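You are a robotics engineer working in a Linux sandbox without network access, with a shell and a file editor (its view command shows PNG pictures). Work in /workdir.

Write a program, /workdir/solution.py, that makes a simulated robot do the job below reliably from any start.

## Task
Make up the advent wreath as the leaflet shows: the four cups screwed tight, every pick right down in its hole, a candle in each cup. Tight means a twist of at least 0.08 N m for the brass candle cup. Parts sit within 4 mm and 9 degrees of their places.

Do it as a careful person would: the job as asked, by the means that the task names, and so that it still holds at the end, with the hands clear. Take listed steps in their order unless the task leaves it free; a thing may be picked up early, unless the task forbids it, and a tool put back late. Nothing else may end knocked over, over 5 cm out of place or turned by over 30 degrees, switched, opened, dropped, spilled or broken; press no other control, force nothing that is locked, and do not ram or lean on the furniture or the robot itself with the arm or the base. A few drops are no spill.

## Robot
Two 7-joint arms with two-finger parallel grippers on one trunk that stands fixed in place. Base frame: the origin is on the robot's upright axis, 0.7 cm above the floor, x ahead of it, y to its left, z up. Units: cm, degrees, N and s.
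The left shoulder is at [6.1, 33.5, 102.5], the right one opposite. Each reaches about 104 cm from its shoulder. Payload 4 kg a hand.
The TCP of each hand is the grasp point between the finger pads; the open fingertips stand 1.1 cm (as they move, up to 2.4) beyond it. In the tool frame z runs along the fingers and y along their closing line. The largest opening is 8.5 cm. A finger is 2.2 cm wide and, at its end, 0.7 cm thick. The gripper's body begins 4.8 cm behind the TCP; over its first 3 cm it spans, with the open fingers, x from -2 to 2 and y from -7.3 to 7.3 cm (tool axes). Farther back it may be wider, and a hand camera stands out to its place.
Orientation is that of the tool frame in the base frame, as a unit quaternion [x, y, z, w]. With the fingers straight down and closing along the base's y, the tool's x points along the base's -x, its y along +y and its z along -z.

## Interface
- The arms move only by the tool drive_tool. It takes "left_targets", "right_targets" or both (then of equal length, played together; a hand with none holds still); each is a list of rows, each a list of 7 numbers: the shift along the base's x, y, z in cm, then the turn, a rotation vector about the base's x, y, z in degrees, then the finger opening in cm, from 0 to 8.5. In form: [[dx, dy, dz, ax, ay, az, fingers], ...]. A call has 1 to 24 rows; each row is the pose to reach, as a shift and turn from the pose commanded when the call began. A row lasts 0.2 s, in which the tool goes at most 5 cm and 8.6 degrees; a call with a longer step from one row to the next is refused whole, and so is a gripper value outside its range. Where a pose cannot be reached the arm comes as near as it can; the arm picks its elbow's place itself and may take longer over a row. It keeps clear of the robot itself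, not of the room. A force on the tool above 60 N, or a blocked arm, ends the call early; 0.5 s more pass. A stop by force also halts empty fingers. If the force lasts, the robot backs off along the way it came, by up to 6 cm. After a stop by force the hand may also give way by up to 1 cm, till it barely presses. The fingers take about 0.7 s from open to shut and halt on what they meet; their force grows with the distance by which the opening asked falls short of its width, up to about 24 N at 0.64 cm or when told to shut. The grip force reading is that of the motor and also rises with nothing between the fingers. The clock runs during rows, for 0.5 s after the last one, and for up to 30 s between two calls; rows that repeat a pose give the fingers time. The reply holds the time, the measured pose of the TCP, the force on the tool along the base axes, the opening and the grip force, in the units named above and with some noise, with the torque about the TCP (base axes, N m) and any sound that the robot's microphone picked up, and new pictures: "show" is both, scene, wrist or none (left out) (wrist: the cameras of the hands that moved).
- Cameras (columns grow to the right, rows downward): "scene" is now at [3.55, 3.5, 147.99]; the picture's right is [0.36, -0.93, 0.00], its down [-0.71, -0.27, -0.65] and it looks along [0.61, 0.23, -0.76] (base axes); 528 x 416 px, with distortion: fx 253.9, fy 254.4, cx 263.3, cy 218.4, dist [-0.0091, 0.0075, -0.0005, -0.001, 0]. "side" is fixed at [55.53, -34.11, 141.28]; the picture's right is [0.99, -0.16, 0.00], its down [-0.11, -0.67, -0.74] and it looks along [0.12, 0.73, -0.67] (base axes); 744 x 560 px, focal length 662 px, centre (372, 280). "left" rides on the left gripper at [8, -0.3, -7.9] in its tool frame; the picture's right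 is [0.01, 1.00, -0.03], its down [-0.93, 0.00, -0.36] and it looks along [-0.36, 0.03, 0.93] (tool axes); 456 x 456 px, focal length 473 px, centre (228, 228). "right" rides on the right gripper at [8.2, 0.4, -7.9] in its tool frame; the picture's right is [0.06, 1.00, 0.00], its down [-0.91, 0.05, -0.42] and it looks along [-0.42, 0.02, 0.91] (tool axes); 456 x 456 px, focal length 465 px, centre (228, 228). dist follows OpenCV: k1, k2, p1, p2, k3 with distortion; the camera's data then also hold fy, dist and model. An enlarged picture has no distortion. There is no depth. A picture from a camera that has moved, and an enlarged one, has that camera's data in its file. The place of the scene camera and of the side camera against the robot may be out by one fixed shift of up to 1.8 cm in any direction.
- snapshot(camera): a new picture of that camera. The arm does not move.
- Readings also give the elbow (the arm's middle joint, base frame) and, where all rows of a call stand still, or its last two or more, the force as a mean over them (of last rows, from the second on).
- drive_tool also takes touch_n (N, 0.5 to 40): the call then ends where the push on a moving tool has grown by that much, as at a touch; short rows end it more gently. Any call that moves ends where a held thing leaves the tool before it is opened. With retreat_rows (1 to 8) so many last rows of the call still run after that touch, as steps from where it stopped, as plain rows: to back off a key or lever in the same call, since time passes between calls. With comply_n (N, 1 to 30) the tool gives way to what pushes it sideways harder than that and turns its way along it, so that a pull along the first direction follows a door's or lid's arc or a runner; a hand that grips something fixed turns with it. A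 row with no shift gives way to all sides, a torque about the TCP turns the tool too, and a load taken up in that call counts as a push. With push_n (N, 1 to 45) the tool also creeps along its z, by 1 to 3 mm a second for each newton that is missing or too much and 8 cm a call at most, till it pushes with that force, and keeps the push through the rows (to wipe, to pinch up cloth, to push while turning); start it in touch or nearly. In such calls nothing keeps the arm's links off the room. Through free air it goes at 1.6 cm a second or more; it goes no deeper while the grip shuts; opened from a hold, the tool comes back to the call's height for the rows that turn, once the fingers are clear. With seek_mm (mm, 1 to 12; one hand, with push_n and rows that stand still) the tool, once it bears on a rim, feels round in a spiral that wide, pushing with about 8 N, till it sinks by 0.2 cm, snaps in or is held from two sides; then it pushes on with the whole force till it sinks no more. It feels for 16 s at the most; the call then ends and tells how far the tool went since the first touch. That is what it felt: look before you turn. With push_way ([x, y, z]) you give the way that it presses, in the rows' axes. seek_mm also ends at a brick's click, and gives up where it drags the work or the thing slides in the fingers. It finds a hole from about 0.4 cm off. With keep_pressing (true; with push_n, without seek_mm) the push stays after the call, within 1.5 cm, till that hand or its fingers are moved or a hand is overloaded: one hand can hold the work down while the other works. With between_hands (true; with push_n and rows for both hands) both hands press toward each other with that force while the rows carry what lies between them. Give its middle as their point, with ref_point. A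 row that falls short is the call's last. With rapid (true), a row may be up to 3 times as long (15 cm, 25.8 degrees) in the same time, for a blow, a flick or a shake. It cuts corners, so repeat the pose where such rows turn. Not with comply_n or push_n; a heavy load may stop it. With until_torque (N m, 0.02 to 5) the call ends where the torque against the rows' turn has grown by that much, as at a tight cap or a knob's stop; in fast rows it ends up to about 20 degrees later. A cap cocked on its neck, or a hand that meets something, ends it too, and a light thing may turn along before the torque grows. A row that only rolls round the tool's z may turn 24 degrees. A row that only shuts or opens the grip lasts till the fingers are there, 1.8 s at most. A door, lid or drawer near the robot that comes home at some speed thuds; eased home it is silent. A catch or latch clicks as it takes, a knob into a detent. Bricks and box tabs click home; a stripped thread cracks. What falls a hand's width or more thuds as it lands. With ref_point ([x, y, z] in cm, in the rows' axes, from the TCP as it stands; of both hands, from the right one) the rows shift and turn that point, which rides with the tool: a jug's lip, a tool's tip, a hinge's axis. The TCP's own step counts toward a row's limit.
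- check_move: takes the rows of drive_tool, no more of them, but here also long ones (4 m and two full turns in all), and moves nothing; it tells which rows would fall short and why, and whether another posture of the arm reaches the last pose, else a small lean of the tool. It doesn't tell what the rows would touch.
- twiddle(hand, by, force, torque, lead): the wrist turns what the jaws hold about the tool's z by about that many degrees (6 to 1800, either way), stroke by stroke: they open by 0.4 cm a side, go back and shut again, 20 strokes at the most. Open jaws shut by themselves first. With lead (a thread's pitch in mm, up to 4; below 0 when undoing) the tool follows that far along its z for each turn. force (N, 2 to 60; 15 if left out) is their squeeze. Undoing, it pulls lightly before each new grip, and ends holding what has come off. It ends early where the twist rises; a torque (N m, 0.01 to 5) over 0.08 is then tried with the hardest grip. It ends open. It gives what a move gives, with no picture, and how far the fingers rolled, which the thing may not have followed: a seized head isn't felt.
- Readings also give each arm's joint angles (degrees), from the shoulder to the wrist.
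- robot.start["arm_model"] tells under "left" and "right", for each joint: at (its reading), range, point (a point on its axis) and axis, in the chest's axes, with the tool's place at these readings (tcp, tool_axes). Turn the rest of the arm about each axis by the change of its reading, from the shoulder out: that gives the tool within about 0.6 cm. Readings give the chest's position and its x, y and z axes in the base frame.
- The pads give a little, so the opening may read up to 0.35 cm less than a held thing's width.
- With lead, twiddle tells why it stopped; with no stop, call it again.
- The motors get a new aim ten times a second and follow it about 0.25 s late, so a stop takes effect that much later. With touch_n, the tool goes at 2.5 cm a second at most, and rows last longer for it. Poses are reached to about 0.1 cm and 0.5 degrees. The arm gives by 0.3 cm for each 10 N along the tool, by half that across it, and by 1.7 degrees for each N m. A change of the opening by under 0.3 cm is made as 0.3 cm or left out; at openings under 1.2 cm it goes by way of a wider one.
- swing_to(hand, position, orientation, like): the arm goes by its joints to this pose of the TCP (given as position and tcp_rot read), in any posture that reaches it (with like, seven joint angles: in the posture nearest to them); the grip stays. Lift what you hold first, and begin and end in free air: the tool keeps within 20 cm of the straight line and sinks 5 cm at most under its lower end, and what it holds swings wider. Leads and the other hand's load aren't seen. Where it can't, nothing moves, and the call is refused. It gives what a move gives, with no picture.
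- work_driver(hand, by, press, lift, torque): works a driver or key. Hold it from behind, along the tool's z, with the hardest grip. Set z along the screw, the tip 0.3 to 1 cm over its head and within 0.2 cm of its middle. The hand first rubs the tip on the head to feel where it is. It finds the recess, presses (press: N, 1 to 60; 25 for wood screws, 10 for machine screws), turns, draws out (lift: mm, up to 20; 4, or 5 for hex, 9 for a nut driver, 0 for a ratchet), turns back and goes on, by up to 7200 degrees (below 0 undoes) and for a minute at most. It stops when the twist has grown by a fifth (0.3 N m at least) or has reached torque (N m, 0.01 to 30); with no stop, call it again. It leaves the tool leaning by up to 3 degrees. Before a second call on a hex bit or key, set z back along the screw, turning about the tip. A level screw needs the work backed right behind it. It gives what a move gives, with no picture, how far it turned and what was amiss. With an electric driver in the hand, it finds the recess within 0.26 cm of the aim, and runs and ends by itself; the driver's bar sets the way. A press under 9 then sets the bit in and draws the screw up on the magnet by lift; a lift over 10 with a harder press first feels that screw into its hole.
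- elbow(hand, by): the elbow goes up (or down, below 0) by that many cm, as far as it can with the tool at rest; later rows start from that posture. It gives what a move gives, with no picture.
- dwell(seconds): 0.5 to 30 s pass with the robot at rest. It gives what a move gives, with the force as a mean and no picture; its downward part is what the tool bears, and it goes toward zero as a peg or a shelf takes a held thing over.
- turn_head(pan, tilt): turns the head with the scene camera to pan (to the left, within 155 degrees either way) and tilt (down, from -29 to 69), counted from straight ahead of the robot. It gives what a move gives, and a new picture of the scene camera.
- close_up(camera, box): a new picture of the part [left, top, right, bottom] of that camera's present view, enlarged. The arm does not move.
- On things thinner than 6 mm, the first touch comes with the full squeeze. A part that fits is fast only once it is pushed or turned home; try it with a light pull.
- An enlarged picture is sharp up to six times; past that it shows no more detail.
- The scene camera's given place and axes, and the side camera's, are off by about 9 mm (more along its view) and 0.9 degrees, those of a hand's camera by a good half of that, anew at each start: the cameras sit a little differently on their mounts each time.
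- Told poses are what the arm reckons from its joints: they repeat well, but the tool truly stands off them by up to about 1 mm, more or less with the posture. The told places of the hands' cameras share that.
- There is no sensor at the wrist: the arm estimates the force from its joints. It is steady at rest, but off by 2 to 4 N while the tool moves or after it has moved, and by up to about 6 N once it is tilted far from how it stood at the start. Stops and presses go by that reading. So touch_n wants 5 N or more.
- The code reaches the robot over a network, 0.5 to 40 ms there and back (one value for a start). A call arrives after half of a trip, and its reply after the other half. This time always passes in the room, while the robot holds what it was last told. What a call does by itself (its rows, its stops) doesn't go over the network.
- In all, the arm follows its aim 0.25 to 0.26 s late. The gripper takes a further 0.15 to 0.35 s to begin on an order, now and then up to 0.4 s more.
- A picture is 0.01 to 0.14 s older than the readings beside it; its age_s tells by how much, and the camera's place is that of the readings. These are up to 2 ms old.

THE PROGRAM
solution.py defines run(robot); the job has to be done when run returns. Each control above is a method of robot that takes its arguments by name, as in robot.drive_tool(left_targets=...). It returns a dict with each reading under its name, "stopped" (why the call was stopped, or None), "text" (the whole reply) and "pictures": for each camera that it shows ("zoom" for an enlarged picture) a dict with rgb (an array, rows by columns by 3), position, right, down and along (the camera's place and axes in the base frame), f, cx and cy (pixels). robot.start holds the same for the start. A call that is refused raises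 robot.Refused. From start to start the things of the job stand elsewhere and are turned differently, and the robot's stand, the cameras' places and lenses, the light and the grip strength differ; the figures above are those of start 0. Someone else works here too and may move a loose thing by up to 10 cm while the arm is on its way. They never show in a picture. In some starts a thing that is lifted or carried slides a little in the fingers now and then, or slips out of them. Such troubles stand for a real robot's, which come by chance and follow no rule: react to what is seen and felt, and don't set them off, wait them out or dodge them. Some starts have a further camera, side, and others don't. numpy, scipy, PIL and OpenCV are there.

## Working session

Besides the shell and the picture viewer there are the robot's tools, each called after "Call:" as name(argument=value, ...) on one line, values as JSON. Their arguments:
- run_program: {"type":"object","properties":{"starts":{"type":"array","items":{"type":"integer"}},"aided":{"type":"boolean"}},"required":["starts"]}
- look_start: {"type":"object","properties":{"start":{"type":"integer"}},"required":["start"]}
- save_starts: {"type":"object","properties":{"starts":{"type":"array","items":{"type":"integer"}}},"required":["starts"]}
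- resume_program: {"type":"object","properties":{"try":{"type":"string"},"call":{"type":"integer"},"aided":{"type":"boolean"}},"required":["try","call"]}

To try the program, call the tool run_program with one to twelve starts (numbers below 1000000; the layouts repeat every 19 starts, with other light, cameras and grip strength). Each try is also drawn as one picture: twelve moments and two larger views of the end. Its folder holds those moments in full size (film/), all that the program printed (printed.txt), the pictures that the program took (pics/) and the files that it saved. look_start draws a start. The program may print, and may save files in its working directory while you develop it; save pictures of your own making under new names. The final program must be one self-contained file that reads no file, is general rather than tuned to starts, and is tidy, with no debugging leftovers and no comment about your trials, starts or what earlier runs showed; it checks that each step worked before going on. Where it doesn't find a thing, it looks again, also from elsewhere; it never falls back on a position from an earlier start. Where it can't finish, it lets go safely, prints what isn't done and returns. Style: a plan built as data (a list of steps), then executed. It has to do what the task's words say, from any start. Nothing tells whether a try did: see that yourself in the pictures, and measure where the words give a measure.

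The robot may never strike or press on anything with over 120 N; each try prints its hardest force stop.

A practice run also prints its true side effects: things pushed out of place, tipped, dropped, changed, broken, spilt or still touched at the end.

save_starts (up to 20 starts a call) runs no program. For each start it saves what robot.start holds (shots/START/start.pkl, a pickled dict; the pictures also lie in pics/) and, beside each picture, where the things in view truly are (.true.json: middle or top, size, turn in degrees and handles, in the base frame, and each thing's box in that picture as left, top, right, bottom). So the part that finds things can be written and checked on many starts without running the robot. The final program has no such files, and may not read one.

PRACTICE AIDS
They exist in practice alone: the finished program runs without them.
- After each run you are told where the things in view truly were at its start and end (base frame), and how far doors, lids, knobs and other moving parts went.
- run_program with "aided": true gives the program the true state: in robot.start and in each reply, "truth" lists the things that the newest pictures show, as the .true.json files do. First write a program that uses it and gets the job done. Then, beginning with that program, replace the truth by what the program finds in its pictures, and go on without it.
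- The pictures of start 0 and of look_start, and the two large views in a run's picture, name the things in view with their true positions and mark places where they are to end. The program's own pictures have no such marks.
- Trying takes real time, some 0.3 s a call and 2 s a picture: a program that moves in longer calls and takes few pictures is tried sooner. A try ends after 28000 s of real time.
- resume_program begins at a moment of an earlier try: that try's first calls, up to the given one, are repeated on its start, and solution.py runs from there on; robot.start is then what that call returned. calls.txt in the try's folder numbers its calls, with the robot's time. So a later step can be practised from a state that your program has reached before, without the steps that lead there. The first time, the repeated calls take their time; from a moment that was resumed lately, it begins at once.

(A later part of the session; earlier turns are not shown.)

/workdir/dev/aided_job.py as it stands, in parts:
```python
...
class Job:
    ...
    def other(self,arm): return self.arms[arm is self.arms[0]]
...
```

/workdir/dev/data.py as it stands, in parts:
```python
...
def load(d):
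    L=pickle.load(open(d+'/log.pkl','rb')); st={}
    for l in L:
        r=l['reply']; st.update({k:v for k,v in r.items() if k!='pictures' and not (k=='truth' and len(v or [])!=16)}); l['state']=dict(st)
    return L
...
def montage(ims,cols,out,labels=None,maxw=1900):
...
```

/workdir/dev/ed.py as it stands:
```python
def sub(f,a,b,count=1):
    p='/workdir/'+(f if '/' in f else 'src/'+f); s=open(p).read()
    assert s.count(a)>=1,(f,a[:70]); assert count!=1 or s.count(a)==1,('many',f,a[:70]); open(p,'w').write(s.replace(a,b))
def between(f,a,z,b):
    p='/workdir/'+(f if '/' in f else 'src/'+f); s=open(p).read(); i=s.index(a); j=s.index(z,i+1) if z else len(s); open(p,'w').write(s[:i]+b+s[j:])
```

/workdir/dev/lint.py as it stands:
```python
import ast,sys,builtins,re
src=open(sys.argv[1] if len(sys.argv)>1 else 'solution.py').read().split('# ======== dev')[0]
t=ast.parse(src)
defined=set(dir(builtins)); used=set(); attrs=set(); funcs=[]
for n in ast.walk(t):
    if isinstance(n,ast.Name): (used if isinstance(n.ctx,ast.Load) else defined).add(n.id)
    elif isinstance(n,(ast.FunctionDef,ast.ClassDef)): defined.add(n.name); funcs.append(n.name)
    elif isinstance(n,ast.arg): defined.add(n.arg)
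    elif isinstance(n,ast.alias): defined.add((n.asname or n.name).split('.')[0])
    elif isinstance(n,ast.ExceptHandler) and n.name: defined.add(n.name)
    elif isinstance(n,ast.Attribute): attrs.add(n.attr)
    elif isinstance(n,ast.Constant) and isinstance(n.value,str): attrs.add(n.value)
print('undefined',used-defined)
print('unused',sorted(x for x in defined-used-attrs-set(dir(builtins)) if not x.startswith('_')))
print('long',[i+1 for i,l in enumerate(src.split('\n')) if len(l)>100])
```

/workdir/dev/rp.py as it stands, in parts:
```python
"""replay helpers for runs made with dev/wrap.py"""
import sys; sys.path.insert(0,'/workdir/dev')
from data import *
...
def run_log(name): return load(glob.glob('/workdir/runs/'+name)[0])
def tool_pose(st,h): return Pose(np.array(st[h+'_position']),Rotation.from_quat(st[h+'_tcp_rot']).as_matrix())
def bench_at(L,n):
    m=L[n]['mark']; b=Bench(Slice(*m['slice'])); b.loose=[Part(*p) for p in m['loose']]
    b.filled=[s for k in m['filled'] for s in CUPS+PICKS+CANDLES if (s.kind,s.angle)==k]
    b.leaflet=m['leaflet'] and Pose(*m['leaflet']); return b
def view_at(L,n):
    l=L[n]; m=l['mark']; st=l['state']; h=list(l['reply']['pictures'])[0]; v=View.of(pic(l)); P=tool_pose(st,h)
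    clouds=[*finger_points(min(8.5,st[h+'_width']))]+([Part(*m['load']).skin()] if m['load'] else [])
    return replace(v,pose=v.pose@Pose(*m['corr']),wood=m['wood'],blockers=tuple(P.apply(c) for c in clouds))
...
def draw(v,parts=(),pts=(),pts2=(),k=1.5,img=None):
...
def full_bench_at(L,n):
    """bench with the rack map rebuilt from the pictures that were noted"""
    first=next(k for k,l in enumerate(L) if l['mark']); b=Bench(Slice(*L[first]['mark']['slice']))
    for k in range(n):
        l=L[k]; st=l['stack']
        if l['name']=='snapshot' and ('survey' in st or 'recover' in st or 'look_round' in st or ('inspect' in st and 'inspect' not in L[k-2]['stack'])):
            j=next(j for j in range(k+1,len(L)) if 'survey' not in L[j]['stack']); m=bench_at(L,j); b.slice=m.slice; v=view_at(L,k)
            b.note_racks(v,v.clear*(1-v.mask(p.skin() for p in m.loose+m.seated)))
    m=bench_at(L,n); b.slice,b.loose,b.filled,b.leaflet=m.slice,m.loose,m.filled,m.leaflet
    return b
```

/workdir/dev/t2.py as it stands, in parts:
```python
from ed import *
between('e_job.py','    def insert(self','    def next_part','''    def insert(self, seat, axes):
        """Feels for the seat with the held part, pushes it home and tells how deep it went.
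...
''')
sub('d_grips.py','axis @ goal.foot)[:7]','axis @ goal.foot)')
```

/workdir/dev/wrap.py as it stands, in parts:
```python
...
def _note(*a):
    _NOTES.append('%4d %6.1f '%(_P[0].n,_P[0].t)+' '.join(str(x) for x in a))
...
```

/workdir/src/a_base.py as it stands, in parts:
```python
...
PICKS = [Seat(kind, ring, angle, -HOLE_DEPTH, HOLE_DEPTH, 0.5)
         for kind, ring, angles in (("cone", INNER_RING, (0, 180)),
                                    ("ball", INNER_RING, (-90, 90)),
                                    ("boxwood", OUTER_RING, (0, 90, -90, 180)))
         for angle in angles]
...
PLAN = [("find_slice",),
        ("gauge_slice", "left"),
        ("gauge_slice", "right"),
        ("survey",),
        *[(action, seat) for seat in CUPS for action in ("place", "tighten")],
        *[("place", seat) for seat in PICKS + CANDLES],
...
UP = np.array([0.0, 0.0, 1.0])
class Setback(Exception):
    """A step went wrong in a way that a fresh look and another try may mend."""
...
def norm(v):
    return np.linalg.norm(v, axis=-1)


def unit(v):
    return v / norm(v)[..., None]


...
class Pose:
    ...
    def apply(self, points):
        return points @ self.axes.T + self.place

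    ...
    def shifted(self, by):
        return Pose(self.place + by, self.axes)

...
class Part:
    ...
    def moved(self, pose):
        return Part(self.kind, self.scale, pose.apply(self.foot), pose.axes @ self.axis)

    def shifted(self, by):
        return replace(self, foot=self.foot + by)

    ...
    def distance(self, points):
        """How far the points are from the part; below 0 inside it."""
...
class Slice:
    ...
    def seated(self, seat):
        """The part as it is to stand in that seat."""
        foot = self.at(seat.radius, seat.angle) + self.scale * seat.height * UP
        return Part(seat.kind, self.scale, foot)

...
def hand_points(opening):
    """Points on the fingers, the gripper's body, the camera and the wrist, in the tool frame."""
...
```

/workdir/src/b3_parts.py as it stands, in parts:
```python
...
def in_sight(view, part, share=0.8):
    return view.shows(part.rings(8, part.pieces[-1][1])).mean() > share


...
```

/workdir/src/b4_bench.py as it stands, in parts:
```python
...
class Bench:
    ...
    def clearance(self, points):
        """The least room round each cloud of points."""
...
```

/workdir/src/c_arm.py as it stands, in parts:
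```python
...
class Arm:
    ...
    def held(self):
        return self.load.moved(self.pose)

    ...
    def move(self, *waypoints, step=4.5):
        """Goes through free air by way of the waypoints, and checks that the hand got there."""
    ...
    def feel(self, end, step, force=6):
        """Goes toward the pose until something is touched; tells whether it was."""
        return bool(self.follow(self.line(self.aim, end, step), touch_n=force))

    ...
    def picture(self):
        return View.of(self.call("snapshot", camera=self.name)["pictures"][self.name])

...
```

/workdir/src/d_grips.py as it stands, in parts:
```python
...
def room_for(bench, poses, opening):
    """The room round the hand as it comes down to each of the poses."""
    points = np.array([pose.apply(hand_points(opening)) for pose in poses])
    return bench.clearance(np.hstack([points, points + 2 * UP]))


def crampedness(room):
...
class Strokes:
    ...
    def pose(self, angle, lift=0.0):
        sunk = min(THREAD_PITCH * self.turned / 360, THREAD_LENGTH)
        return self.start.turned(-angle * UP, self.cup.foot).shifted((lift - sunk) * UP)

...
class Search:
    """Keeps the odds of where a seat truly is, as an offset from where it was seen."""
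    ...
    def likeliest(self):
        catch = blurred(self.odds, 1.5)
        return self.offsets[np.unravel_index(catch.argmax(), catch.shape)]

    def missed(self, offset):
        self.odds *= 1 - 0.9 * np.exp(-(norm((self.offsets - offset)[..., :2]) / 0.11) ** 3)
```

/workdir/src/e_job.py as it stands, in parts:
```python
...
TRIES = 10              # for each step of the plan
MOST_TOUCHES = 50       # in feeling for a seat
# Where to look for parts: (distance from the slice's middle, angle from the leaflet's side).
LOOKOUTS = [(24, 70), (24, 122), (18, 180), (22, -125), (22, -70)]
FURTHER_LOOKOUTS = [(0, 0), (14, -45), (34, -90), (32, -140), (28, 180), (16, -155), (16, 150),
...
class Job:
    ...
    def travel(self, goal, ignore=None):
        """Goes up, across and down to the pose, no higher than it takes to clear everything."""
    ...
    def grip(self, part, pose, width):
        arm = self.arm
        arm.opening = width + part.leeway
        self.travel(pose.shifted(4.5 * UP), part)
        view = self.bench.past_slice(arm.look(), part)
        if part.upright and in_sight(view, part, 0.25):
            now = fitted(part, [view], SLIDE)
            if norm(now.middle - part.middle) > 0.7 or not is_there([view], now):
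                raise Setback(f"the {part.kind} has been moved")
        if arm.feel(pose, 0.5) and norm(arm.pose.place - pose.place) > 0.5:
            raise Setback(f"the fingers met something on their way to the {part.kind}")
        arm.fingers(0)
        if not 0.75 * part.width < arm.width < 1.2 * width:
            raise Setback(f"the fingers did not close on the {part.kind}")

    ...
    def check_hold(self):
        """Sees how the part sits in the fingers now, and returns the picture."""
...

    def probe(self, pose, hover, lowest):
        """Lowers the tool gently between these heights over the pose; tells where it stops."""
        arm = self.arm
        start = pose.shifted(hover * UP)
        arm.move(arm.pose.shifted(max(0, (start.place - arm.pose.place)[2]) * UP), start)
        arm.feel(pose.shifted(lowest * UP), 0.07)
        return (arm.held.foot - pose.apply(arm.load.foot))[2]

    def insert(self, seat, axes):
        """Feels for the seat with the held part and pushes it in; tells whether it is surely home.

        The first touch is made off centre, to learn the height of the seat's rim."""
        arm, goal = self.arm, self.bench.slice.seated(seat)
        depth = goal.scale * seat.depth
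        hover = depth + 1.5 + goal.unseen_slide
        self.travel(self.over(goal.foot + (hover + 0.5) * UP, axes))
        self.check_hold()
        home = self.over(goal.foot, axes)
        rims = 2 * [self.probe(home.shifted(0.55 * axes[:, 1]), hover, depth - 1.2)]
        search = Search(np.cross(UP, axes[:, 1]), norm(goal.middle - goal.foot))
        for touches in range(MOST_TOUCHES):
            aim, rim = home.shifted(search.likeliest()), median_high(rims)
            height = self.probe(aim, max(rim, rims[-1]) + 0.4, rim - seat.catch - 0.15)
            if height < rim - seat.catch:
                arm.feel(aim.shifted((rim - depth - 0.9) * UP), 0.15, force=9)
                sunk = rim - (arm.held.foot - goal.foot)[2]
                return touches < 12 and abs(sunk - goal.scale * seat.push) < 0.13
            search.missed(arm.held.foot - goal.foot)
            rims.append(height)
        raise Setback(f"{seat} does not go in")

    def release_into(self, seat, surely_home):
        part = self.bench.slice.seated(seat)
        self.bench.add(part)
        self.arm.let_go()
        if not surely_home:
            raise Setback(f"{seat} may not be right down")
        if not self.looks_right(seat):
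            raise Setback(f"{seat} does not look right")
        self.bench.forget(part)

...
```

```bash
cd /workdir && cat build.sh dev/drops.py && cat src/b4_bench.py
```

```text
#!/bin/bash
# usage: build.sh [extra files]
cd /workdir; for f in src/*.py "$@"; do cat $f; echo; done | sed -e :a -e '/^\n*$/{$d;N;ba' -e '}' > solution.py; python3 -m py_compile solution.py && wc -l solution.py

_DROP={}
def _meddle(s,name,k,st):
    j=s.job
    if name!='drive_tool' or not j or not j.arm.load: return None
    if not _DROP:
        rng=_DROP['rng']=np.random.default_rng(int(j.bench.slice.centre[0]*1000))
        _DROP.update(cup=[rng.integers(0,2),rng.integers(2,5)],ball=[rng.integers(0,3)],cone=[rng.integers(0,3)],boxwood=[rng.integers(0,6)],candle=[rng.integers(0,6)])
    key=j.arm.name+'_targets'; kind=j.arm.load.kind; rng=_DROP['rng']
    if 'take' in st and rng.random()<0.12:
        d=float(rng.uniform(.4,dict(cup=1.1,candle=3).get(kind,.95))); w=j.arm.width+.8
        for rows in ([[0]*6+[w]],[[0,0,d,0,0,0,w]]*2,[[0]*7]): s._r.drive_tool(**{key:rows})
        _note('SLIDE',kind,round(d,2)); return s._r.drive_tool(**{key:[[r[0],r[1],max(0,r[2]-d)]+r[3:] for r in k[key]]})
    if 'sight_seat' not in st: return None
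    _DROP[kind]=[x-1 for x in _DROP[kind]]
    if -1 not in _DROP[kind]: return None
    rows=k[key]; i=int(rng.integers(0,max(1,len(rows)-3)))
    rows=[list(r) for r in rows[:i+4]]
    for r in rows[i:]: r[6]=j.arm.width+1.0
    s._r.drive_tool(**{key:rows}); s._r.drive_tool(**{key:[[0,0,z,0,0,0,rows[-1][6]] for z in (2,4)]})
    r=s._r.drive_tool(**{key:[[0]*7]}); r['stopped']='the held thing left the tool'
    _note('DROP',kind,np.array(r[j.arm.name+'_position'])-4*UP)
    return r
# ---------------------------------------------------------------- the things on the table
class Bench:
    """What is known of the slice, the parts, their racks and the leaflet."""

    def __init__(self, wood):
        self.slice = wood
        self.leaflet = None
        self.loose = []         # the parts that are in no seat
        self.filled = []        # the seats that hold their part
        cells = np.mgrid[-50:50:0.5, -50:50:0.5].T
        self.map_points = wood.centre[:2] + cells
        self.rack_map = np.zeros(cells.shape[:2], np.float32)
        self.rack_distance = self.rack_map + 50

    @property
    def seated(self):
        return [self.slice.seated(seat) for seat in self.filled]

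    def lacks(self, kind):
        """Whether fewer parts of that kind are known than the wreath takes."""
        known = [part.kind for part in self.loose + self.filled]
        return known.count(kind) < [seat.kind for seat in CUPS + PICKS + CANDLES].count(kind)

    def forget(self, part):
        """Drops the loose parts that are where this one is."""
        self.loose = [other for other in self.loose if part.distance(other.middle) > 0.5]

    def add(self, part):
        self.forget(part)
        self.loose.append(part)

    def without(self, part):
        """The bench as it is once that part has been taken away."""
        bench = copy(self)
        bench.forget(part)
        bench.filled = [seat for seat, other in zip(self.filled, self.seated)
                        if norm(other.middle - part.middle) > 1]
        return bench

    # ---- room
    def leaflet_distance(self, points):
        """How far the points are from the leaflet and from the wall behind it."""
        if self.leaflet is None:
            return np.full(points.shape[:-1], np.inf)
        back, side, up = np.moveaxis(self.leaflet.inverse().apply(points), -1, 0)
        lean = np.radians(LEAFLET_LEAN)
        sheet = np.maximum(up * np.sin(lean) - back * np.cos(lean), abs(side) - LEAFLET_WIDTH / 2)
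        return np.minimum(sheet, LEAFLET_HEIGHT * np.tan(lean) + 3 - back)

    def clearance(self, points):
        """The least room round each cloud of points."""
        wood, height = self.slice, points[..., 2]
        from_racks = sample(self.rack_distance, 2 * (points[..., :2] - self.map_points[0, 0]))
        room = np.min([
            self.leaflet_distance(points) - 0.7,
            height - wood.table_height + 0.5,
            cylinder_distance(norm((points - wood.centre)[..., :2]), height, wood.radius,
                              0, wood.centre[2] - 0.5),
            cylinder_distance(from_racks, height, 0.3, 0, wood.table_height + RACK_HEIGHT - 0.5),
        ], axis=0)
        for part in self.loose + self.seated:
            near = norm(points - part.middle) < 12
            if near.any():
                room[near] = np.minimum(room[near], part.distance(points[near]))
        return room.min(axis=-1)

    def free_spots(self):
        """The places on the table before the slice that a part can be put down on."""
        wood = self.slice
        back = azimuth_of(self.leaflet.axes[:, 0]) if self.leaflet else wood.yaw
        spots = (np.r_[wood.centre[:2], wood.table_height]
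                 + (wood.radius + 4.5) * heading(back + np.array([140, -140, 160, -160, 180])))
        return list(spots[self.clearance(spots[:, None] + circle(3.5, 12) + 2 * UP) > 0])

    # ---- learning from pictures
    def past_slice(self, view, part):
        """The view, with the slice as a blocker if the camera looks across it at the part."""
        wood = self.slice
        across = (view.pose.place - part.middle)[:2] @ (wood.centre - part.middle)[:2] > 0
        if wood.is_under(part.middle) or not across:
            return view
        return replace(view, blockers=(*view.blockers, wood.centre + circle(wood.radius, 48)))

    def note(self, view):
        """Takes in the loose parts and the racks that the picture shows."""
        wood = self.slice
        self.loose = [part for part in self.loose
                      if not in_sight(view, part) or coverage(view, part) @ [-0.25, 1] > 0]
        known = self.seated + [part for part in self.loose if is_there([view], part)]
        taken = view.mask(part.skin() for part in known)
        for kind in SHAPES:
            like = Part(kind, wood.scale, view.on_level(view.centre, wood.table_height))
            for pixel in blobs(view, like):
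                spot = view.on_level(pixel, wood.centre[2])
                if taken[int(pixel[1]), int(pixel[0])] or not glitters_like(kind, view, spot):
                    continue
                higher = view.on_level(pixel, spot[2] + norm(like.middle - like.foot))
                on_slice = wood.is_under(spot) or wood.is_under(higher)
                level = wood.centre[2] if on_slice else wood.table_height + 0.3
                part = recognise([view], like, pixel, [level])
                if part and in_sight(view, part) and self.leaflet_distance(part.middle) > 0:
                    taken |= view.mask([part.skin()])
                    self.add(part)
        self.note_racks(view, view.clear * (1 - taken))

    def note_racks(self, view, bare):
        top = np.full(self.rack_map.shape, self.slice.table_height + RACK_HEIGHT)
        pixels = view.project(np.dstack([self.map_points, top]))
        news = sample(view.stuff["rack"], pixels) - 0.5 - self.rack_map
        self.rack_map += 0.5 * sample(bare, pixels) * news
        racks = cv2.morphologyEx(np.uint8(self.rack_map > 0), cv2.MORPH_OPEN, disc(3))
        self.rack_distance = np.minimum(cv2.distanceTransform(1 - racks, cv2.DIST_L2, 5), 100) / 2

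    def marks(self):
        """The kinds and places of what tells how the slice lies: empty holes, cups and boxwood."""
        marks = [("hole", seat) for seat in PICKS if seat not in self.filled]
        marks += [(seat.kind, seat) for seat in self.filled if seat.kind in ("cup", "boxwood")]
        return [(kind, self.slice.at(seat.radius, seat.angle)) for kind, seat in marks]

    def marks_seen(self, view, near):
        dots = dark_dots(view, 2 * HOLE_RADIUS * view.pixels_per_cm(near))[:30]
        seen = [("hole", place) for place in view.on_level(dots, self.slice.centre[2])]
        for kind in ("cup", "boxwood"):
            guesses = [part for part in self.seated if part.kind == kind]
            for like in guesses[:1]:
                guesses += [rested(like, view, pixel, [like.foot[2]])[0]
                            for pixel in blobs(view, like)]
            for part in (fitted(guess, [view], SLIDE) for guess in guesses):
                new = all(norm(part.foot - place) > 1.5 for other, place in seen if other == kind)
                if new and in_sight(view, part, 0.4) and sharpness([view], part) > 0.6:
                    seen.append((kind, part.foot))
        return seen

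    def relocate(self, view, focus, reach):
        """Brings the slice's place up to date; tells whether it was seen within that reach."""
        (kinds, marks), (seen_kinds, seen) = [
            (np.array([kind for kind, _ in found], str),
             np.reshape([place for _, place in found], (-1, 3)))
            for found in (self.marks(), self.marks_seen(view, focus))]
        wood, count = realigned(self.slice, marks, seen, kinds[:, None] == seen_kinds, focus)
        found = (count >= max(1, 0.5 * view.shows(marks).sum() - 1)
                 and norm(wood.centre - self.slice.centre) < reach)
        if found:
            self.slice = wood
        return found

    def holds(self, seat, part):
        """Whether the part stands right in that seat."""
        miss = part.middle - self.slice.seated(seat).middle
        return angle_between(part.axis, UP) < 9 and norm(miss[:2]) < 0.45 and abs(miss[2]) < 0.6

    def shows_filled(self, view, seat):
        part = fitted(self.slice.seated(seat), [view], SLIDE)
        return is_there([view], part) and self.holds(seat, part)
```

```bash
cd /workdir && cat > dev/x_swing.py <<'E'

PLAN[4:]=[("place",s) for s in PICKS[:6]]
_ins=Job.insert
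def _exp(self,seat,axes):
    arm,goal=self.arm,self.bench.slice.seated(seat); depth=goal.scale*seat.depth; rng=np.random.default_rng(seat.angle+200)
    self.travel(self.over(goal.foot+(depth+1.2)*UP,axes)); home=self.over(goal.foot,axes).shifted(1.0*axes[:,1])
    def truth(tag):
        arm.move(arm.pose.shifted(0.5*UP)); arm.picture(); T=_P[0]._log[-1]['reply'].get('truth') or []
        t=min(T,key=lambda t:norm(np.array(t['centre'])-arm.held.middle)); return f"{tag}:{t['tilt']}/{arm.width:.2f}"
    out=[truth('0')]
    arm.move(home.shifted((depth+0.6)*UP))
    for k in range(3):
        if arm.feel(arm.aim.shifted(-1.19*UP),0.05,force=5): break
        arm.move(arm.pose.shifted(0.3*UP))
    rim=(arm.held.foot-goal.foot)[2]; out.append(truth('t5')); hs=[rim-depth]
    for over in ((0.25,0.38,0.65) if seat.angle in(0,-90) else (0.65,0.38,0.25)):
        for k in range(6):
            hs.append(self.probe(home.shifted(np.r_[rng.normal(0,.12,2),0]),rim+0.4,rim-over)-rim)
            if k%3==2: out.append(truth(over))
    _note('EXP',seat,*out,np.array(hs)); arm.move(arm.pose.shifted(1*UP))
    return _ins(self,seat,axes)
Job.insert=_exp
TRIES=1; MOST_TOUCHES=30
E
./build.sh dev/wrap.py dev/x_swing.py
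```

```text
1913 solution.py
```

Call:
run_program(starts=[104,103,102,110], aided=true)

```text
start 104: the program ran to its end; ended at 438 s after 238 calls; force stops 0; side effects: none; picture: runs/026_start104/film.png
truly, at the start (base frame, cm): large birch slice middle [72.8, 23.9, 77.8], turned -87.0 degrees; tall red candle middle [53.7, 45.0, 81.1], turned 89.0 degrees; tall red candle middle [60.1, 48.3, 81.1], turned -100.0 degrees; tall red candle middle [66.5, 51.7, 81.1], turned 79.0 degrees; tall red candle middle [73.0, 55.0, 81.1], turned 31.0 degrees; silver ball pick middle [56.7, 36.5, 78.3], turned -130.0 degrees; boxwood pick middle [63.8, 3.0, 78.3], turned -147.0 degrees; frosted cone pick middle [63.2, 39.7, 78.6], turned 8.0 degrees; boxwood pick middle [71.6, 5.0, 78.3], turned -145.0 degrees; silver ball pick middle [69.7, 42.9, 78.3], turned 64.0 degrees; boxwood pick middle [79.4, 7.1, 78.3], turned -88.0 degrees; frosted cone pick middle [76.2, 46.1, 78.6], turned 139.0 degrees; boxwood pick middle [87.2, 9.1, 78.3], turned 110.0 degrees; brass candle cup middle [53.1, 31.1, 76.5], turned -54.0 degrees; brass candle cup middle [53.1, 23.2, 76.5], turned 57.0 degrees; brass candle cup middle [57.2, 16.6, 76.5], turned 60.0 degrees
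truly, at the end (base frame, cm): large birch slice middle [72.8, 23.9, 77.8], turned -87.0 degrees; tall red candle middle [53.7, 45.0, 81.1], turned 89.0 degrees; tall red candle middle [60.1, 48.3, 81.1], turned -100.0 degrees; tall red candle middle [66.5, 51.7, 81.1], turned 79.0 degrees; tall red candle middle [73.0, 55.0, 81.1], turned 31.0 degrees; silver ball pick middle [56.7, 36.5, 78.3], turned -130.0 degrees; boxwood pick middle [63.8, 3.0, 78.3], turned -147.0 degrees; frosted cone pick middle [76.0, 24.1, 81.1], turned 1.0 degrees; boxwood pick middle [71.6, 5.0, 78.3], turned -145.0 degrees; silver ball pick middle [69.7, 42.9, 78.3], turned 64.0 degrees; boxwood pick middle [79.4, 7.1, 78.3], turned -88.0 degrees; frosted cone pick middle [71.6, 23.6, 82.0], turned 72.0 degrees; boxwood pick middle [87.2, 9.1, 78.3], turned 110.0 degrees; brass candle cup middle [53.1, 31.1, 76.5], turned -54.0 degrees; brass candle cup middle [53.1, 23.2, 76.5], turned 57.0 degrees; brass candle cup middle [57.2, 16.6, 76.5], turned 60.0 degrees
235 cone slipped out of the fingers
238 Not done: place the cone at 180 degrees
real 321 cpu 13

start 103: the program ran to its end; ended at 415 s after 235 calls; force stops 0; side effects: none; picture: runs/026_start103/film.png
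truly, at the start (base frame, cm): large birch slice middle [65.8, 0.8, 76.9], turned -40.0 degrees; tall red candle middle [31.8, 4.2, 80.2], turned -96.0 degrees; tall red candle middle [36.0, 10.1, 80.2], turned 169.0 degrees; tall red candle middle [40.1, 16.0, 80.2], turned 155.0 degrees; tall red candle middle [44.3, 21.8, 80.2], turned -10.0 degrees; silver ball pick middle [42.4, 1.2, 77.4], turned 178.0 degrees; boxwood pick middle [70.3, -23.9, 77.4], turned 141.0 degrees; frosted cone pick middle [46.3, 7.3, 77.7], turned -150.0 degrees; boxwood pick middle [75.4, -17.7, 77.4], turned 71.0 degrees; silver ball pick middle [50.2, 13.3, 77.4], turned -169.0 degrees; boxwood pick middle [80.4, -11.4, 77.4], turned 163.0 degrees; frosted cone pick middle [54.1, 19.4, 77.7], turned 177.0 degrees; boxwood pick middle [85.5, -5.2, 77.4], turned -65.0 degrees; brass candle cup middle [42.3, -5.3, 75.6], turned 45.0 degrees; brass candle cup middle [50.3, -10.9, 75.6], turned -124.0 degrees; brass candle cup middle [57.9, -14.6, 75.6], turned 155.0 degrees
truly, at the end (base frame, cm): large birch slice middle [65.8, 0.8, 76.9], turned -40.0 degrees; tall red candle middle [31.8, 4.2, 80.2], turned -96.0 degrees; tall red candle middle [36.0, 10.1, 80.2], turned 169.0 degrees; tall red candle middle [40.1, 16.0, 80.2], turned 155.0 degrees; tall red candle middle [44.3, 21.8, 80.2], turned -10.0 degrees; silver ball pick middle [42.4, 1.3, 77.4], turned 178.0 degrees; boxwood pick middle [70.3, -23.9, 77.4], turned 141.0 degrees; frosted cone pick middle [67.9, 3.3, 80.2], turned -136.0 degrees; boxwood pick middle [75.4, -17.7, 77.4], turned 71.0 degrees; silver ball pick middle [50.2, 13.3, 77.4], turned -169.0 degrees; boxwood pick middle [80.4, -11.4, 77.4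], turned 163.0 degrees; frosted cone pick middle [63.8, -1.6, 80.2], turned 171.0 degrees; boxwood pick middle [85.5, -5.2, 77.4], turned -65.0 degrees; brass candle cup middle [42.3, -5.3, 75.6], turned 45.0 degrees; brass candle cup middle [50.3, -10.9, 75.6], turned -124.0 degrees; brass candle cup middle [57.9, -14.6, 75.6], turned 155.0 degrees
232 cone at 180 degrees may not be right down
235 Not done: place the cone at 180 degrees
real 367 cpu 15

start 102: the program ran to its end; ended at 925 s after 536 calls; force stops 0; side effects: none; picture: runs/026_start102/film.png
truly, at the start (base frame, cm): large birch slice middle [72.3, 2.3, 75.8], turned 24.0 degrees; tall red candle middle [56.1, 29.8, 78.8], turned -123.0 degrees; tall red candle middle [62.5, 29.0, 78.8], turned -73.0 degrees; tall red candle middle [68.9, 28.1, 78.8], turned -19.0 degrees; tall red candle middle [75.3, 27.3, 78.8], turned 169.0 degrees; silver ball pick middle [55.7, 20.9, 76.2], turned 74.0 degrees; boxwood pick middle [59.4, -21.7, 76.2], turned -46.0 degrees; frosted cone pick middle [62.1, 19.8, 76.5], turned -167.0 degrees; boxwood pick middle [66.7, -21.6, 76.2], turned 174.0 degrees; silver ball pick middle [68.5, 18.7, 76.2], turned 168.0 degrees; boxwood pick middle [73.9, -21.5, 76.2], turned 151.0 degrees; frosted cone pick middle [74.9, 17.6, 76.5], turned -14.0 degrees; boxwood pick middle [81.1, -21.3, 76.2], turned 72.0 degrees; brass candle cup middle [55.3, 9.4, 74.6], turned -87.0 degrees; brass candle cup middle [57.8, 1.2, 74.6], turned -114.0 degrees; brass candle cup middle [55.8, -3.8, 74.6], turned -82.0 degrees
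truly, at the end (base frame, cm): large birch slice middle [72.4, 2.3, 75.8], turned 24.0 degrees; tall red candle middle [56.1, 29.8, 78.8], turned -123.0 degrees; tall red candle middle [62.5, 29.0, 78.8], turned -73.0 degrees; tall red candle middle [68.9, 28.1, 78.8], turned -19.0 degrees; tall red candle middle [75.3, 27.3, 78.8], turned 169.0 degrees; silver ball pick middle [73.5, -0.3, 78.5], turned 20.0 degrees; boxwood pick middle [79.5, 5.5, 78.5], turned -12.0 degrees; frosted cone pick middle [75.0, 3.5, 78.7], turned -179.0 degrees; boxwood pick middle [69.3, 9.5, 78.5], turned -132.0 degrees; silver ball pick middle [71.2, 5.0, 78.5], turned 114.0 degrees; boxwood pick middle [73.9, -21.5, 76.2], turned 151.0 degrees; frosted cone pick middle [69.7, 1.2, 78.7], turned -33.0 degrees; boxwood pick middle [81.1, -21.3, 76.2], turned 72.0 degrees; brass candle cup middle [55.3, 9.4, 74.6], turned -87.0 degrees; brass candle cup middle [57.8, 1.2, 74.6], turned -114.0 degrees; brass candle cup middle [55.8, -3.8, 74.6], turned -82.0 degrees
536 The wreath is made up.
real 690 cpu 33

start 110: the program ran to its end; ended at 878 s after 533 calls; force stops 0; side effects: none; picture: runs/026_start110/film.png
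truly, at the start (base frame, cm): large birch slice middle [70.0, -8.1, 77.5], turned -103.0 degrees; tall red candle middle [60.3, 19.5, 80.8], turned -153.0 degrees; tall red candle middle [67.4, 21.4, 80.8], turned -178.0 degrees; tall red candle middle [74.5, 23.3, 80.8], turned -109.0 degrees; tall red candle middle [81.6, 25.3, 80.8], turned -26.0 degrees; silver ball pick middle [57.4, 11.0, 77.9], turned 96.0 degrees; boxwood pick middle [51.9, -22.5, 77.9], turned 32.0 degrees; frosted cone pick middle [64.7, 11.0, 78.2], turned 112.0 degrees; boxwood pick middle [60.0, -24.0, 77.9], turned 138.0 degrees; silver ball pick middle [72.1, 10.9, 77.9], turned -170.0 degrees; boxwood pick middle [68.0, -25.5, 77.9], turned 78.0 degrees; frosted cone pick middle [79.4, 10.8, 78.2], turned -150.0 degrees; boxwood pick middle [76.1, -27.0, 77.9], turned -169.0 degrees; brass candle cup middle [54.2, 5.7, 76.1], turned -105.0 degrees; brass candle cup middle [51.8, -0.8, 76.1], turned -107.0 degrees; brass candle cup middle [51.6, -6.7, 76.1], turned -101.0 degrees
truly, at the end (base frame, cm): large birch slice middle [70.0, -8.1, 77.5], turned -103.0 degrees; tall red candle middle [60.3, 19.5, 80.8], turned -153.0 degrees; tall red candle middle [67.4, 21.4, 80.8], turned -178.0 degrees; tall red candle middle [74.5, 23.3, 80.8], turned -109.0 degrees; tall red candle middle [81.6, 25.3, 80.8], turned -26.0 degrees; silver ball pick middle [69.2, -11.3, 80.5], turned 42.0 degrees; boxwood pick middle [78.5, -10.1, 80.5], turned 32.0 degrees; frosted cone pick middle [73.1, -8.8, 80.8], turned 92.0 degrees; boxwood pick middle [71.9, 0.5, 80.5], turned 156.0 degrees; silver ball pick middle [70.7, -4.9, 80.5], turned -160.0 degrees; boxwood pick middle [68.0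, -25.5, 77.9], turned 78.0 degrees; frosted cone pick middle [66.8, -7.4, 80.8], turned -158.0 degrees; boxwood pick middle [76.1, -27.0, 77.9], turned -169.0 degrees; brass candle cup middle [54.2, 5.7, 76.1], turned -105.0 degrees; brass candle cup middle [51.8, -0.8, 76.1], turned -107.0 degrees; brass candle cup middle [51.6, -6.7, 76.1], turned -101.0 degrees
533 The wreath is made up.
real 655 cpu 29
```

```bash
cd /workdir && grep -h -E "EXP|insert" runs/026_start*/notes.txt | cut -c13-250 | sed 's/ degrees//; s/ cpu.*//; s/0\.0\([0-9]\)/.0\1/g'
```

```text
EXP the cone at 0 0:2/2.77 t5:2/2.77 0.25:1/2.77 0.25:2/2.77 0.38:2/2.77 0.38:1/2.74 0.65:1/2.74 0.65:1/2.74 [-0.25 -.01 -0.    .01  0.   -.01 -.01  .01 -.01 -.01  .01 -.02 -.01  0.    .01  0.   -.02  0.    0.  ]
insert ( the cone at 0 ) -> True off [-.08  .01 -0.27] f [ 1.1 -0.6  1.3] calls 8
EXP the cone at 180 0:1/2.96 t5:1/2.96 0.65:1/2.96 0.65:1/2.96 0.38:1/2.93 0.38:1/2.93 0.25:1/2.93 0.25:1/2.93 [-0.45  .01  .02  0.    .01  .01  0.    .01  0.    0.   -.01 -.02 -.02 -.01 -.01 -.01 -.01 -0.   -.01]
insert ( the cone at 180 ) -> True off [ .02  .01 -0.47] f [-0.4 -1.   1.4] calls 8
EXP the ball at -90 0:1/2.93 t5:1/2.93 0.25:2/2.93 0.25:2/2.93 0.38:1/2.93 0.38:2/2.93 0.65:2/2.93 0.65:2/2.93 [-0.15  .01  0.   -.01  0.    0.    .02 -.02 -.02 -.01 -.01  0.   -.03 -.01  .01 -.01 -.02 -.02 -.01]
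insert ( the ball at -90 ) -> True off [ .02 -.05 -0.26] f [-0.4 -1.5  2.2] calls 8
EXP the ball at 90 0:1/2.93 t5:2/2.93 0.65:1/2.93 0.65:2/2.93 0.38:1/2.93 0.38:2/2.93 0.25:1/2.93 0.25:2/2.93 [-0.14  .02  .01 -0.    .02  .02  .02 -0.   -0.    .01 -0.   -.01 -0.   -0.    .03  .02 -.01  .02  .01]
insert ( the ball at 90 ) -> True off [ .01 -.04 -0.15] f [ 0.5 -0.6  2.1] calls 8
EXP the boxwood at 0 0:0/3.91 t5:0/3.91 0.25:0/3.91 0.25:0/3.91 0.38:1/3.91 0.38:0/3.91 0.65:0/3.91 0.65:1/3.91 [ 0.2  -.03 -.03 -.02 -.02 -.03 -0.   -.04 -.03 -.01 -.02 -0.   -.04 -.02 -.03 -0.   -.04 -.02 -.02]
insert ( the boxwood at 0 ) -> True off [-.05 -0.1   0.16] f [-0.3 -1.8  1.9] calls 10
EXP the boxwood at 90 0:1/4.07 t5:1/4.07 0.65:1/4.07 0.65:0/4.07 0.38:1/4.07 0.38:1/4.07 0.25:1/4.07 0.25:0/4.07 [ 0.19 -.01  .01 -.01  0.    0.    0.    0.   -.01 -.01  0.   -.01  .01  .01  0.    0.   -.01 -.02 -.01]
insert ( the boxwood at 90 ) -> True off [-.02  .05  0.17] f [0.8 0.8 1.1] calls 8
EXP the cone at 0 0:0/3.04 t5:1/3.04 0.25:0/3.04 0.25:1/3.04 0.38:1/3.04 0.38:1/3.04 0.65:1/3.04 0.65:1/3.04 [-.02  0.   -.02 -.04 -.01 -0.   -.04 -.02 -.02 -.03 -.02 -0.   -.02 -.01 -.01 -.01 -.03 -.02 -.02]
insert ( the cone at 0 ) -> True off [ .02 -0.12 -.07] f [-1.2 -1.9 -1.1] calls 8
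EXP the cone at 180 0:0/3.20 t5:0/3.20 0.65:4/3.16 0.65:6/3.08 0.38:6/3.08 0.38:6/3.04 0.25:6/3.04 0.25:6/3.04 [-.03 -.03 -.02 -.05 -.06 -.08 -0.1  -.07 -0.1  -.08 -.09 -.09 -.07 -.09 -.09 -.09 -.09 -.09 -.09]
insert ( the cone at 180 ) -> False off [ 0.34 -0.19  1.1 ] f [ 0.5 -1.9  1.2] calls 38
EXP the cone at 0 0:1/3.26 t5:0/3.26 0.25:0/3.26 0.25:0/3.26 0.38:0/3.26 0.38:0/3.26 0.65:0/3.26 0.65:1/3.26 [-.08  .03  0.    0.   -.01  .01  0.    .02 -.01 -.01 -.01 -.03 -.01 -.02  0.   -.01 -.02 -.01  .01]
insert ( the cone at 0 ) -> True off [ .02 -.02 -0.11] f [0.2 1.  0.5] calls 8
EXP the cone at 180 0:1/3.23 t5:0/3.23 0.65:8/3.16 0.65:11/3.09 0.38:12/3.09 0.38:11/3.09 0.25:12/3.09 0.25:12/3.03 [ .07 -.03 -.02 -0.11 -0.13 -0.16 -0.16 -0.19 -0.2  -0.2  -0.18 -0.18 -0.21 -0.18 -0.21 -0.19 -0.19 -0.2  -0.19
insert ( the cone at 180 ) FAILED
EXP the cone at 0 0:0/3.12 t5:0/3.12 0.25:0/3.12 0.25:0/3.12 0.38:0/3.12 0.38:0/3.12 0.65:0/3.12 0.65:0/3.12 [ .05  .08 -.03 -.03 -.03 -.02 -.02 -.02 -.02 -.04 -.03 -.02 -.04 -.04 -.01 -.04 -.05 -.03 -.03]
insert ( the cone at 0 ) -> True off [.01 .05 .03] f [-1.   1.  -0.3] calls 8
EXP the cone at 180 0:0/3.32 t5:0/3.32 0.65:0/3.32 0.65:0/3.32 0.38:0/3.32 0.38:0/3.32 0.25:0/3.32 0.25:1/3.32 [ 0.17 -0.    .01 -0.   -0.    .01  .01  0.   -.01 -.01 -.02  .01  .01  0.   -.01 -.01  0.    0.   -.03]
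insert ( the cone at 180 ) -> True off [.03 .01 0.15] f [ 0.1 -0.8 -1.1] calls 8
EXP the ball at -90 0:0/3.32 t5:0/3.32 0.25:0/3.32 0.25:0/3.32 0.38:0/3.32 0.38:1/3.32 0.65:1/3.32 0.65:1/3.32 [-.04  .01 -.02 -.01 -.02 -.02 -.01 -.03 -.03 -.02 -.02 -.02 -.02 -.02 -.03 -.03 -.02 -.03 -.01]
insert ( the ball at -90 ) -> True off [ .02 -.07 -.06] f [-0.1  0.6  0.3] calls 8
EXP the ball at 90 0:0/3.32 t5:1/3.32 0.65:0/3.32 0.65:1/3.32 0.38:0/3.32 0.38:1/3.32 0.25:1/3.32 0.25:1/3.32 [-0.12 -.03 -0.   -.01 -.01 -.03 -.03 -.01 -0.   -.01 -.01 -0.   -.02 -.02 -.03 -.03 -.01 -.03 -.02]
insert ( the ball at 90 ) -> True off [-.02  .01 -0.22] f [ 0.5 -0.6  0.3] calls 8
EXP the boxwood at 0 0:0/4.60 t5:0/4.60 0.25:0/4.60 0.25:1/4.60 0.38:0/4.60 0.38:1/4.60 0.65:0/4.60 0.65:0/4.60 [ 0.1   .01 -.03  .02  0.   -0.    0.    0.    .01 -.01  .02 -.01  .01 -.01  0.   -.01 -.02 -0.   -0.  ]
insert ( the boxwood at 0 ) -> True off [ .06 -.03  0.11] f [3.6 2.2 0.1] calls 8
EXP the boxwood at 90 0:0/4.60 t5:1/4.60 0.65:0/4.60 0.65:0/4.60 0.38:1/4.60 0.38:0/4.60 0.25:0/4.60 0.25:1/4.60 [ 0.15 -.01  0.    .01  .01  .02 -.01  .01  .02  0.    .01  .03  0.    .01  .02  .01 -.01  .01 -.01]
insert ( the boxwood at 90 ) -> True off [.03 .03 0.15] f [-1.   1.3 -1.4] calls 7
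```

```bash
cd /workdir && cat > dev/tv.py <<'E'
"""tv.py RUN a b : pictures with the known parts drawn"""
from rp import *
L=run_log(sys.argv[1]); a,b=int(sys.argv[2]),int(sys.argv[3]); ims=[];labs=[]
for n in range(a,b+1):
    l=L[n]
    if l['name']!='snapshot': continue
    v=view_at(L,n); j=next(j for j in range(n+1,len(L)) if 'inspect' not in L[j]['stack']) if 'inspect' in l['stack'] else n
    parts=[Part(*l['mark']['load']).moved(tool_pose(l['state'],l['mark']['arm']))] if l['mark']['load'] else bench_at(L,j).loose
    ims.append(draw(v,[p for p in parts if in_sight(v,p,.1) or l['mark']['load']] ,k=1.0) if not l['mark']['load'] else draw(replace(v,blockers=v.blockers[:2]),parts,k=1.0)); labs.append(f"{n} {[s for s in l['stack'] if s in ('inspect','grip','take','sight_seat','insert','recover','looks_right')][-1:]}")
montage(ims[:8],4,'/workdir/v/t.png',labs[:8])
E
cd dev && python3 tv.py 025_start104 391 405
```

```text
(no output)
```

View /workdir/v/t.png

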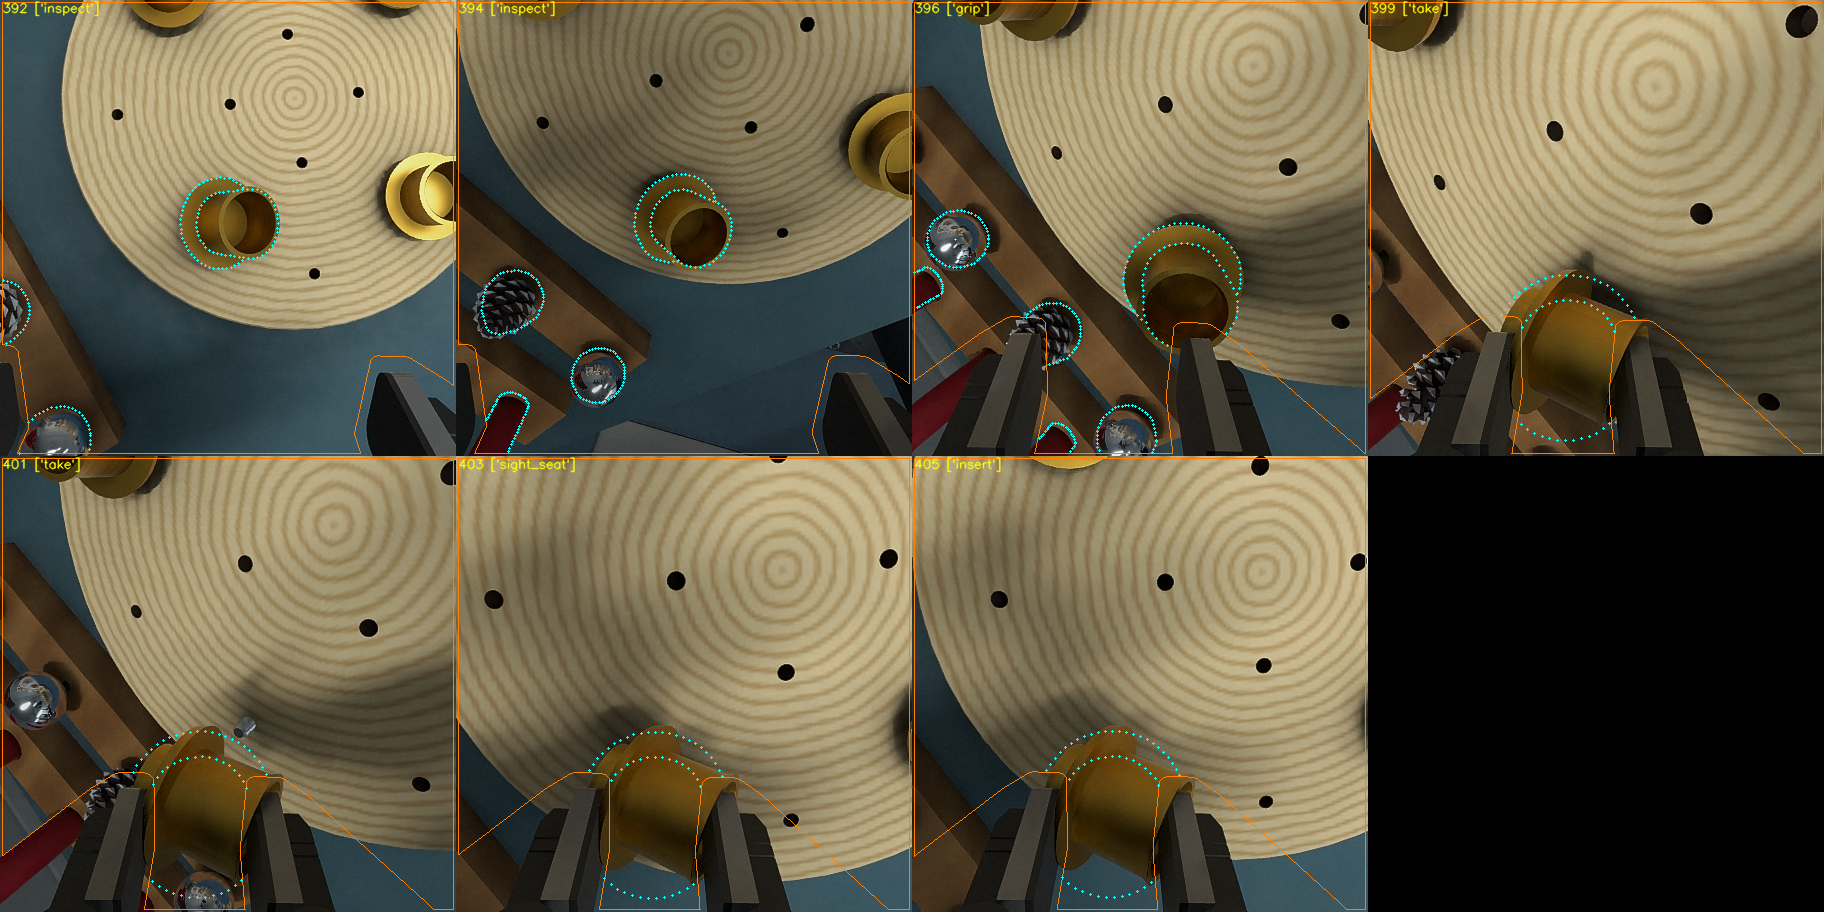

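```bash
cd /workdir && cat dev/ed.py && cat > /tmp/e1.py <<'E'
import sys; sys.path.insert(0,'/workdir/dev')
from ed import *
sub('a_base.py','''    @property
    def wrist(self):
''','''    @property
    def way_out(self):
        """The steepest way up that keeps a thing between the open fingers clear of them."""
        return unit(UP - self.axes[2, 1] * self.axes[:, 1])

    @property
    def wrist(self):
''')
sub('d_grips.py','''    points = np.array([pose.apply(hand_points(opening)) for pose in poses])
    return bench.clearance(np.hstack([points, points + 2 * UP]))
''','''    points = np.array([pose.apply(hand_points(opening)) for pose in poses])
    ways_out = np.array([[pose.way_out] for pose in poses])
    return bench.clearance(np.hstack([points, points + 2 * ways_out]))
''')
sub('e_job.py','self.travel(pose.shifted(4.5 * UP), part)','self.travel(pose.shifted(4.5 * pose.way_out), part)')
sub('b4_bench.py','''        self.loose = [other for other in self.loose if part.distance(other.middle) > 0.5]
''','''        self.loose = [other for other in self.loose if part.distance(other.middle)
                      > (0.8 * part.radius if other.kind == part.kind else 0.5)]
''')
between('e_job.py','    def probe(self','    def release_into','''    def probe(self, pose, hover, lowest):
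        """Lowers the tool gently between these heights over the pose; tells where it stops."""
        arm = self.arm
        start = pose.shifted(hover * UP)
        arm.move(arm.pose.shifted(max(0, (start.place - arm.pose.place)[2]) * UP), start)
        arm.feel(pose.shifted(lowest * UP), 0.05, force=5)
        return (arm.held.foot - pose.apply(arm.load.foot))[2]

    def sound(self, pose, height, lowest):
        """Probes downward in short strides, and tells the height at which it stops twice."""
        stride = 0.8
        while height > lowest:
            was, height = height, self.probe(pose, height + 0.25, height - stride)
            if abs(height - was) < 0.1:
                return height
            stride = 0.8 if height < was - stride + 0.1 else LIGHT_TOUCH
        raise Setback(f"the {self.arm.load.kind} meets nothing")

    def insert(self, seat, axes):
        """Feels for the seat with the held part and pushes it in; tells whether it is surely home.

        The first touch is made off centre, to learn the height of the seat's rim."""
        arm, goal = self.arm, self.bench.slice.seated(seat)
        depth = goal.scale * seat.depth
        hover = depth + 1.2 + goal.unseen_slide
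        self.travel(self.over(goal.foot + (hover + 0.8) * UP, axes))
        self.check_hold()
        home = self.over(goal.foot, axes)
        rims = 2 * [self.sound(home.shifted(0.55 * axes[:, 1]), hover, depth - 1.2)]
        search = Search(np.cross(UP, axes[:, 1]), norm(goal.middle - goal.foot))
        for touches in range(MOST_TOUCHES):
            aim, rim = home.shifted(search.likeliest()), median_high(rims[-5:])
            rims.append(self.probe(aim, max(rim, rims[-1]) + 0.3, rim - LIGHT_TOUCH))
            offset = arm.held.foot - goal.foot
            if rims[-1] < rim - 0.12:
                arm.feel(aim.shifted((rim - depth - 0.9) * UP), 0.13, force=9)
                sunk = rim - (arm.held.foot - goal.foot)[2]
                if sunk > seat.catch:
                    return touches < 12 and abs(sunk - goal.scale * seat.push) < 0.13
            search.missed(offset)
        raise Setback(f"{seat} does not go in")

''')
sub('e_job.py','''MOST_TOUCHES = 50       # in feeling for a seat
''','''MOST_TOUCHES = 50       # in feeling for a seat
LIGHT_TOUCH = 0.33      # aiming so far below a surface presses too little to swing a held pick
''')
E
cd dev && python3 /tmp/e1.py && cd .. && ./build.sh && python3 dev/lint.py; sed -n '/def probe/,/def release_into/p' src/e_job.py | tail -5
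```

```text
def sub(f,a,b,count=1):
    p='/workdir/'+(f if '/' in f else 'src/'+f); s=open(p).read()
    assert s.count(a)>=1,(f,a[:70]); assert count!=1 or s.count(a)==1,('many',f,a[:70]); open(p,'w').write(s.replace(a,b))
def between(f,a,z,b):
    p='/workdir/'+(f if '/' in f else 'src/'+f); s=open(p).read(); i=s.index(a); j=s.index(z,i+1) if z else len(s); open(p,'w').write(s[:i]+b+s[j:])
1841 solution.py
undefined set()
unused ['run']
long []
                    return touches < 12 and abs(sunk - goal.scale * seat.push) < 0.13
            search.missed(offset)
        raise Setback(f"{seat} does not go in")

    def release_into(self, seat, surely_home):
```

```bash
cd /workdir && cat > /tmp/e2.py <<'E'
import sys; sys.path.insert(0,'/workdir/dev')
from ed import *
sub('e_job.py','''        stride = 0.8
        while height > lowest:
            was, height = height, self.probe(pose, height + 0.25, height - stride)
            if abs(height - was) < 0.1:
                return height
            stride = 0.8 if height < was - stride + 0.1 else LIGHT_TOUCH
''','''        stopped = False
        while height > lowest:
            stride = LIGHT_TOUCH if stopped else 0.8
            was, height = height, self.probe(pose, height + 0.25, height - stride)
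            if stopped and abs(height - was) < 0.1:
                return height
            stopped = height > was - stride + 0.1
''')
sub('e_job.py','max(rim, rims[-1]) + 0.3','max(rims[-5:]) + 0.3')
E
cd dev && python3 /tmp/e2.py && cd .. && ./build.sh dev/wrap.py
```

```text
1909 solution.py
```

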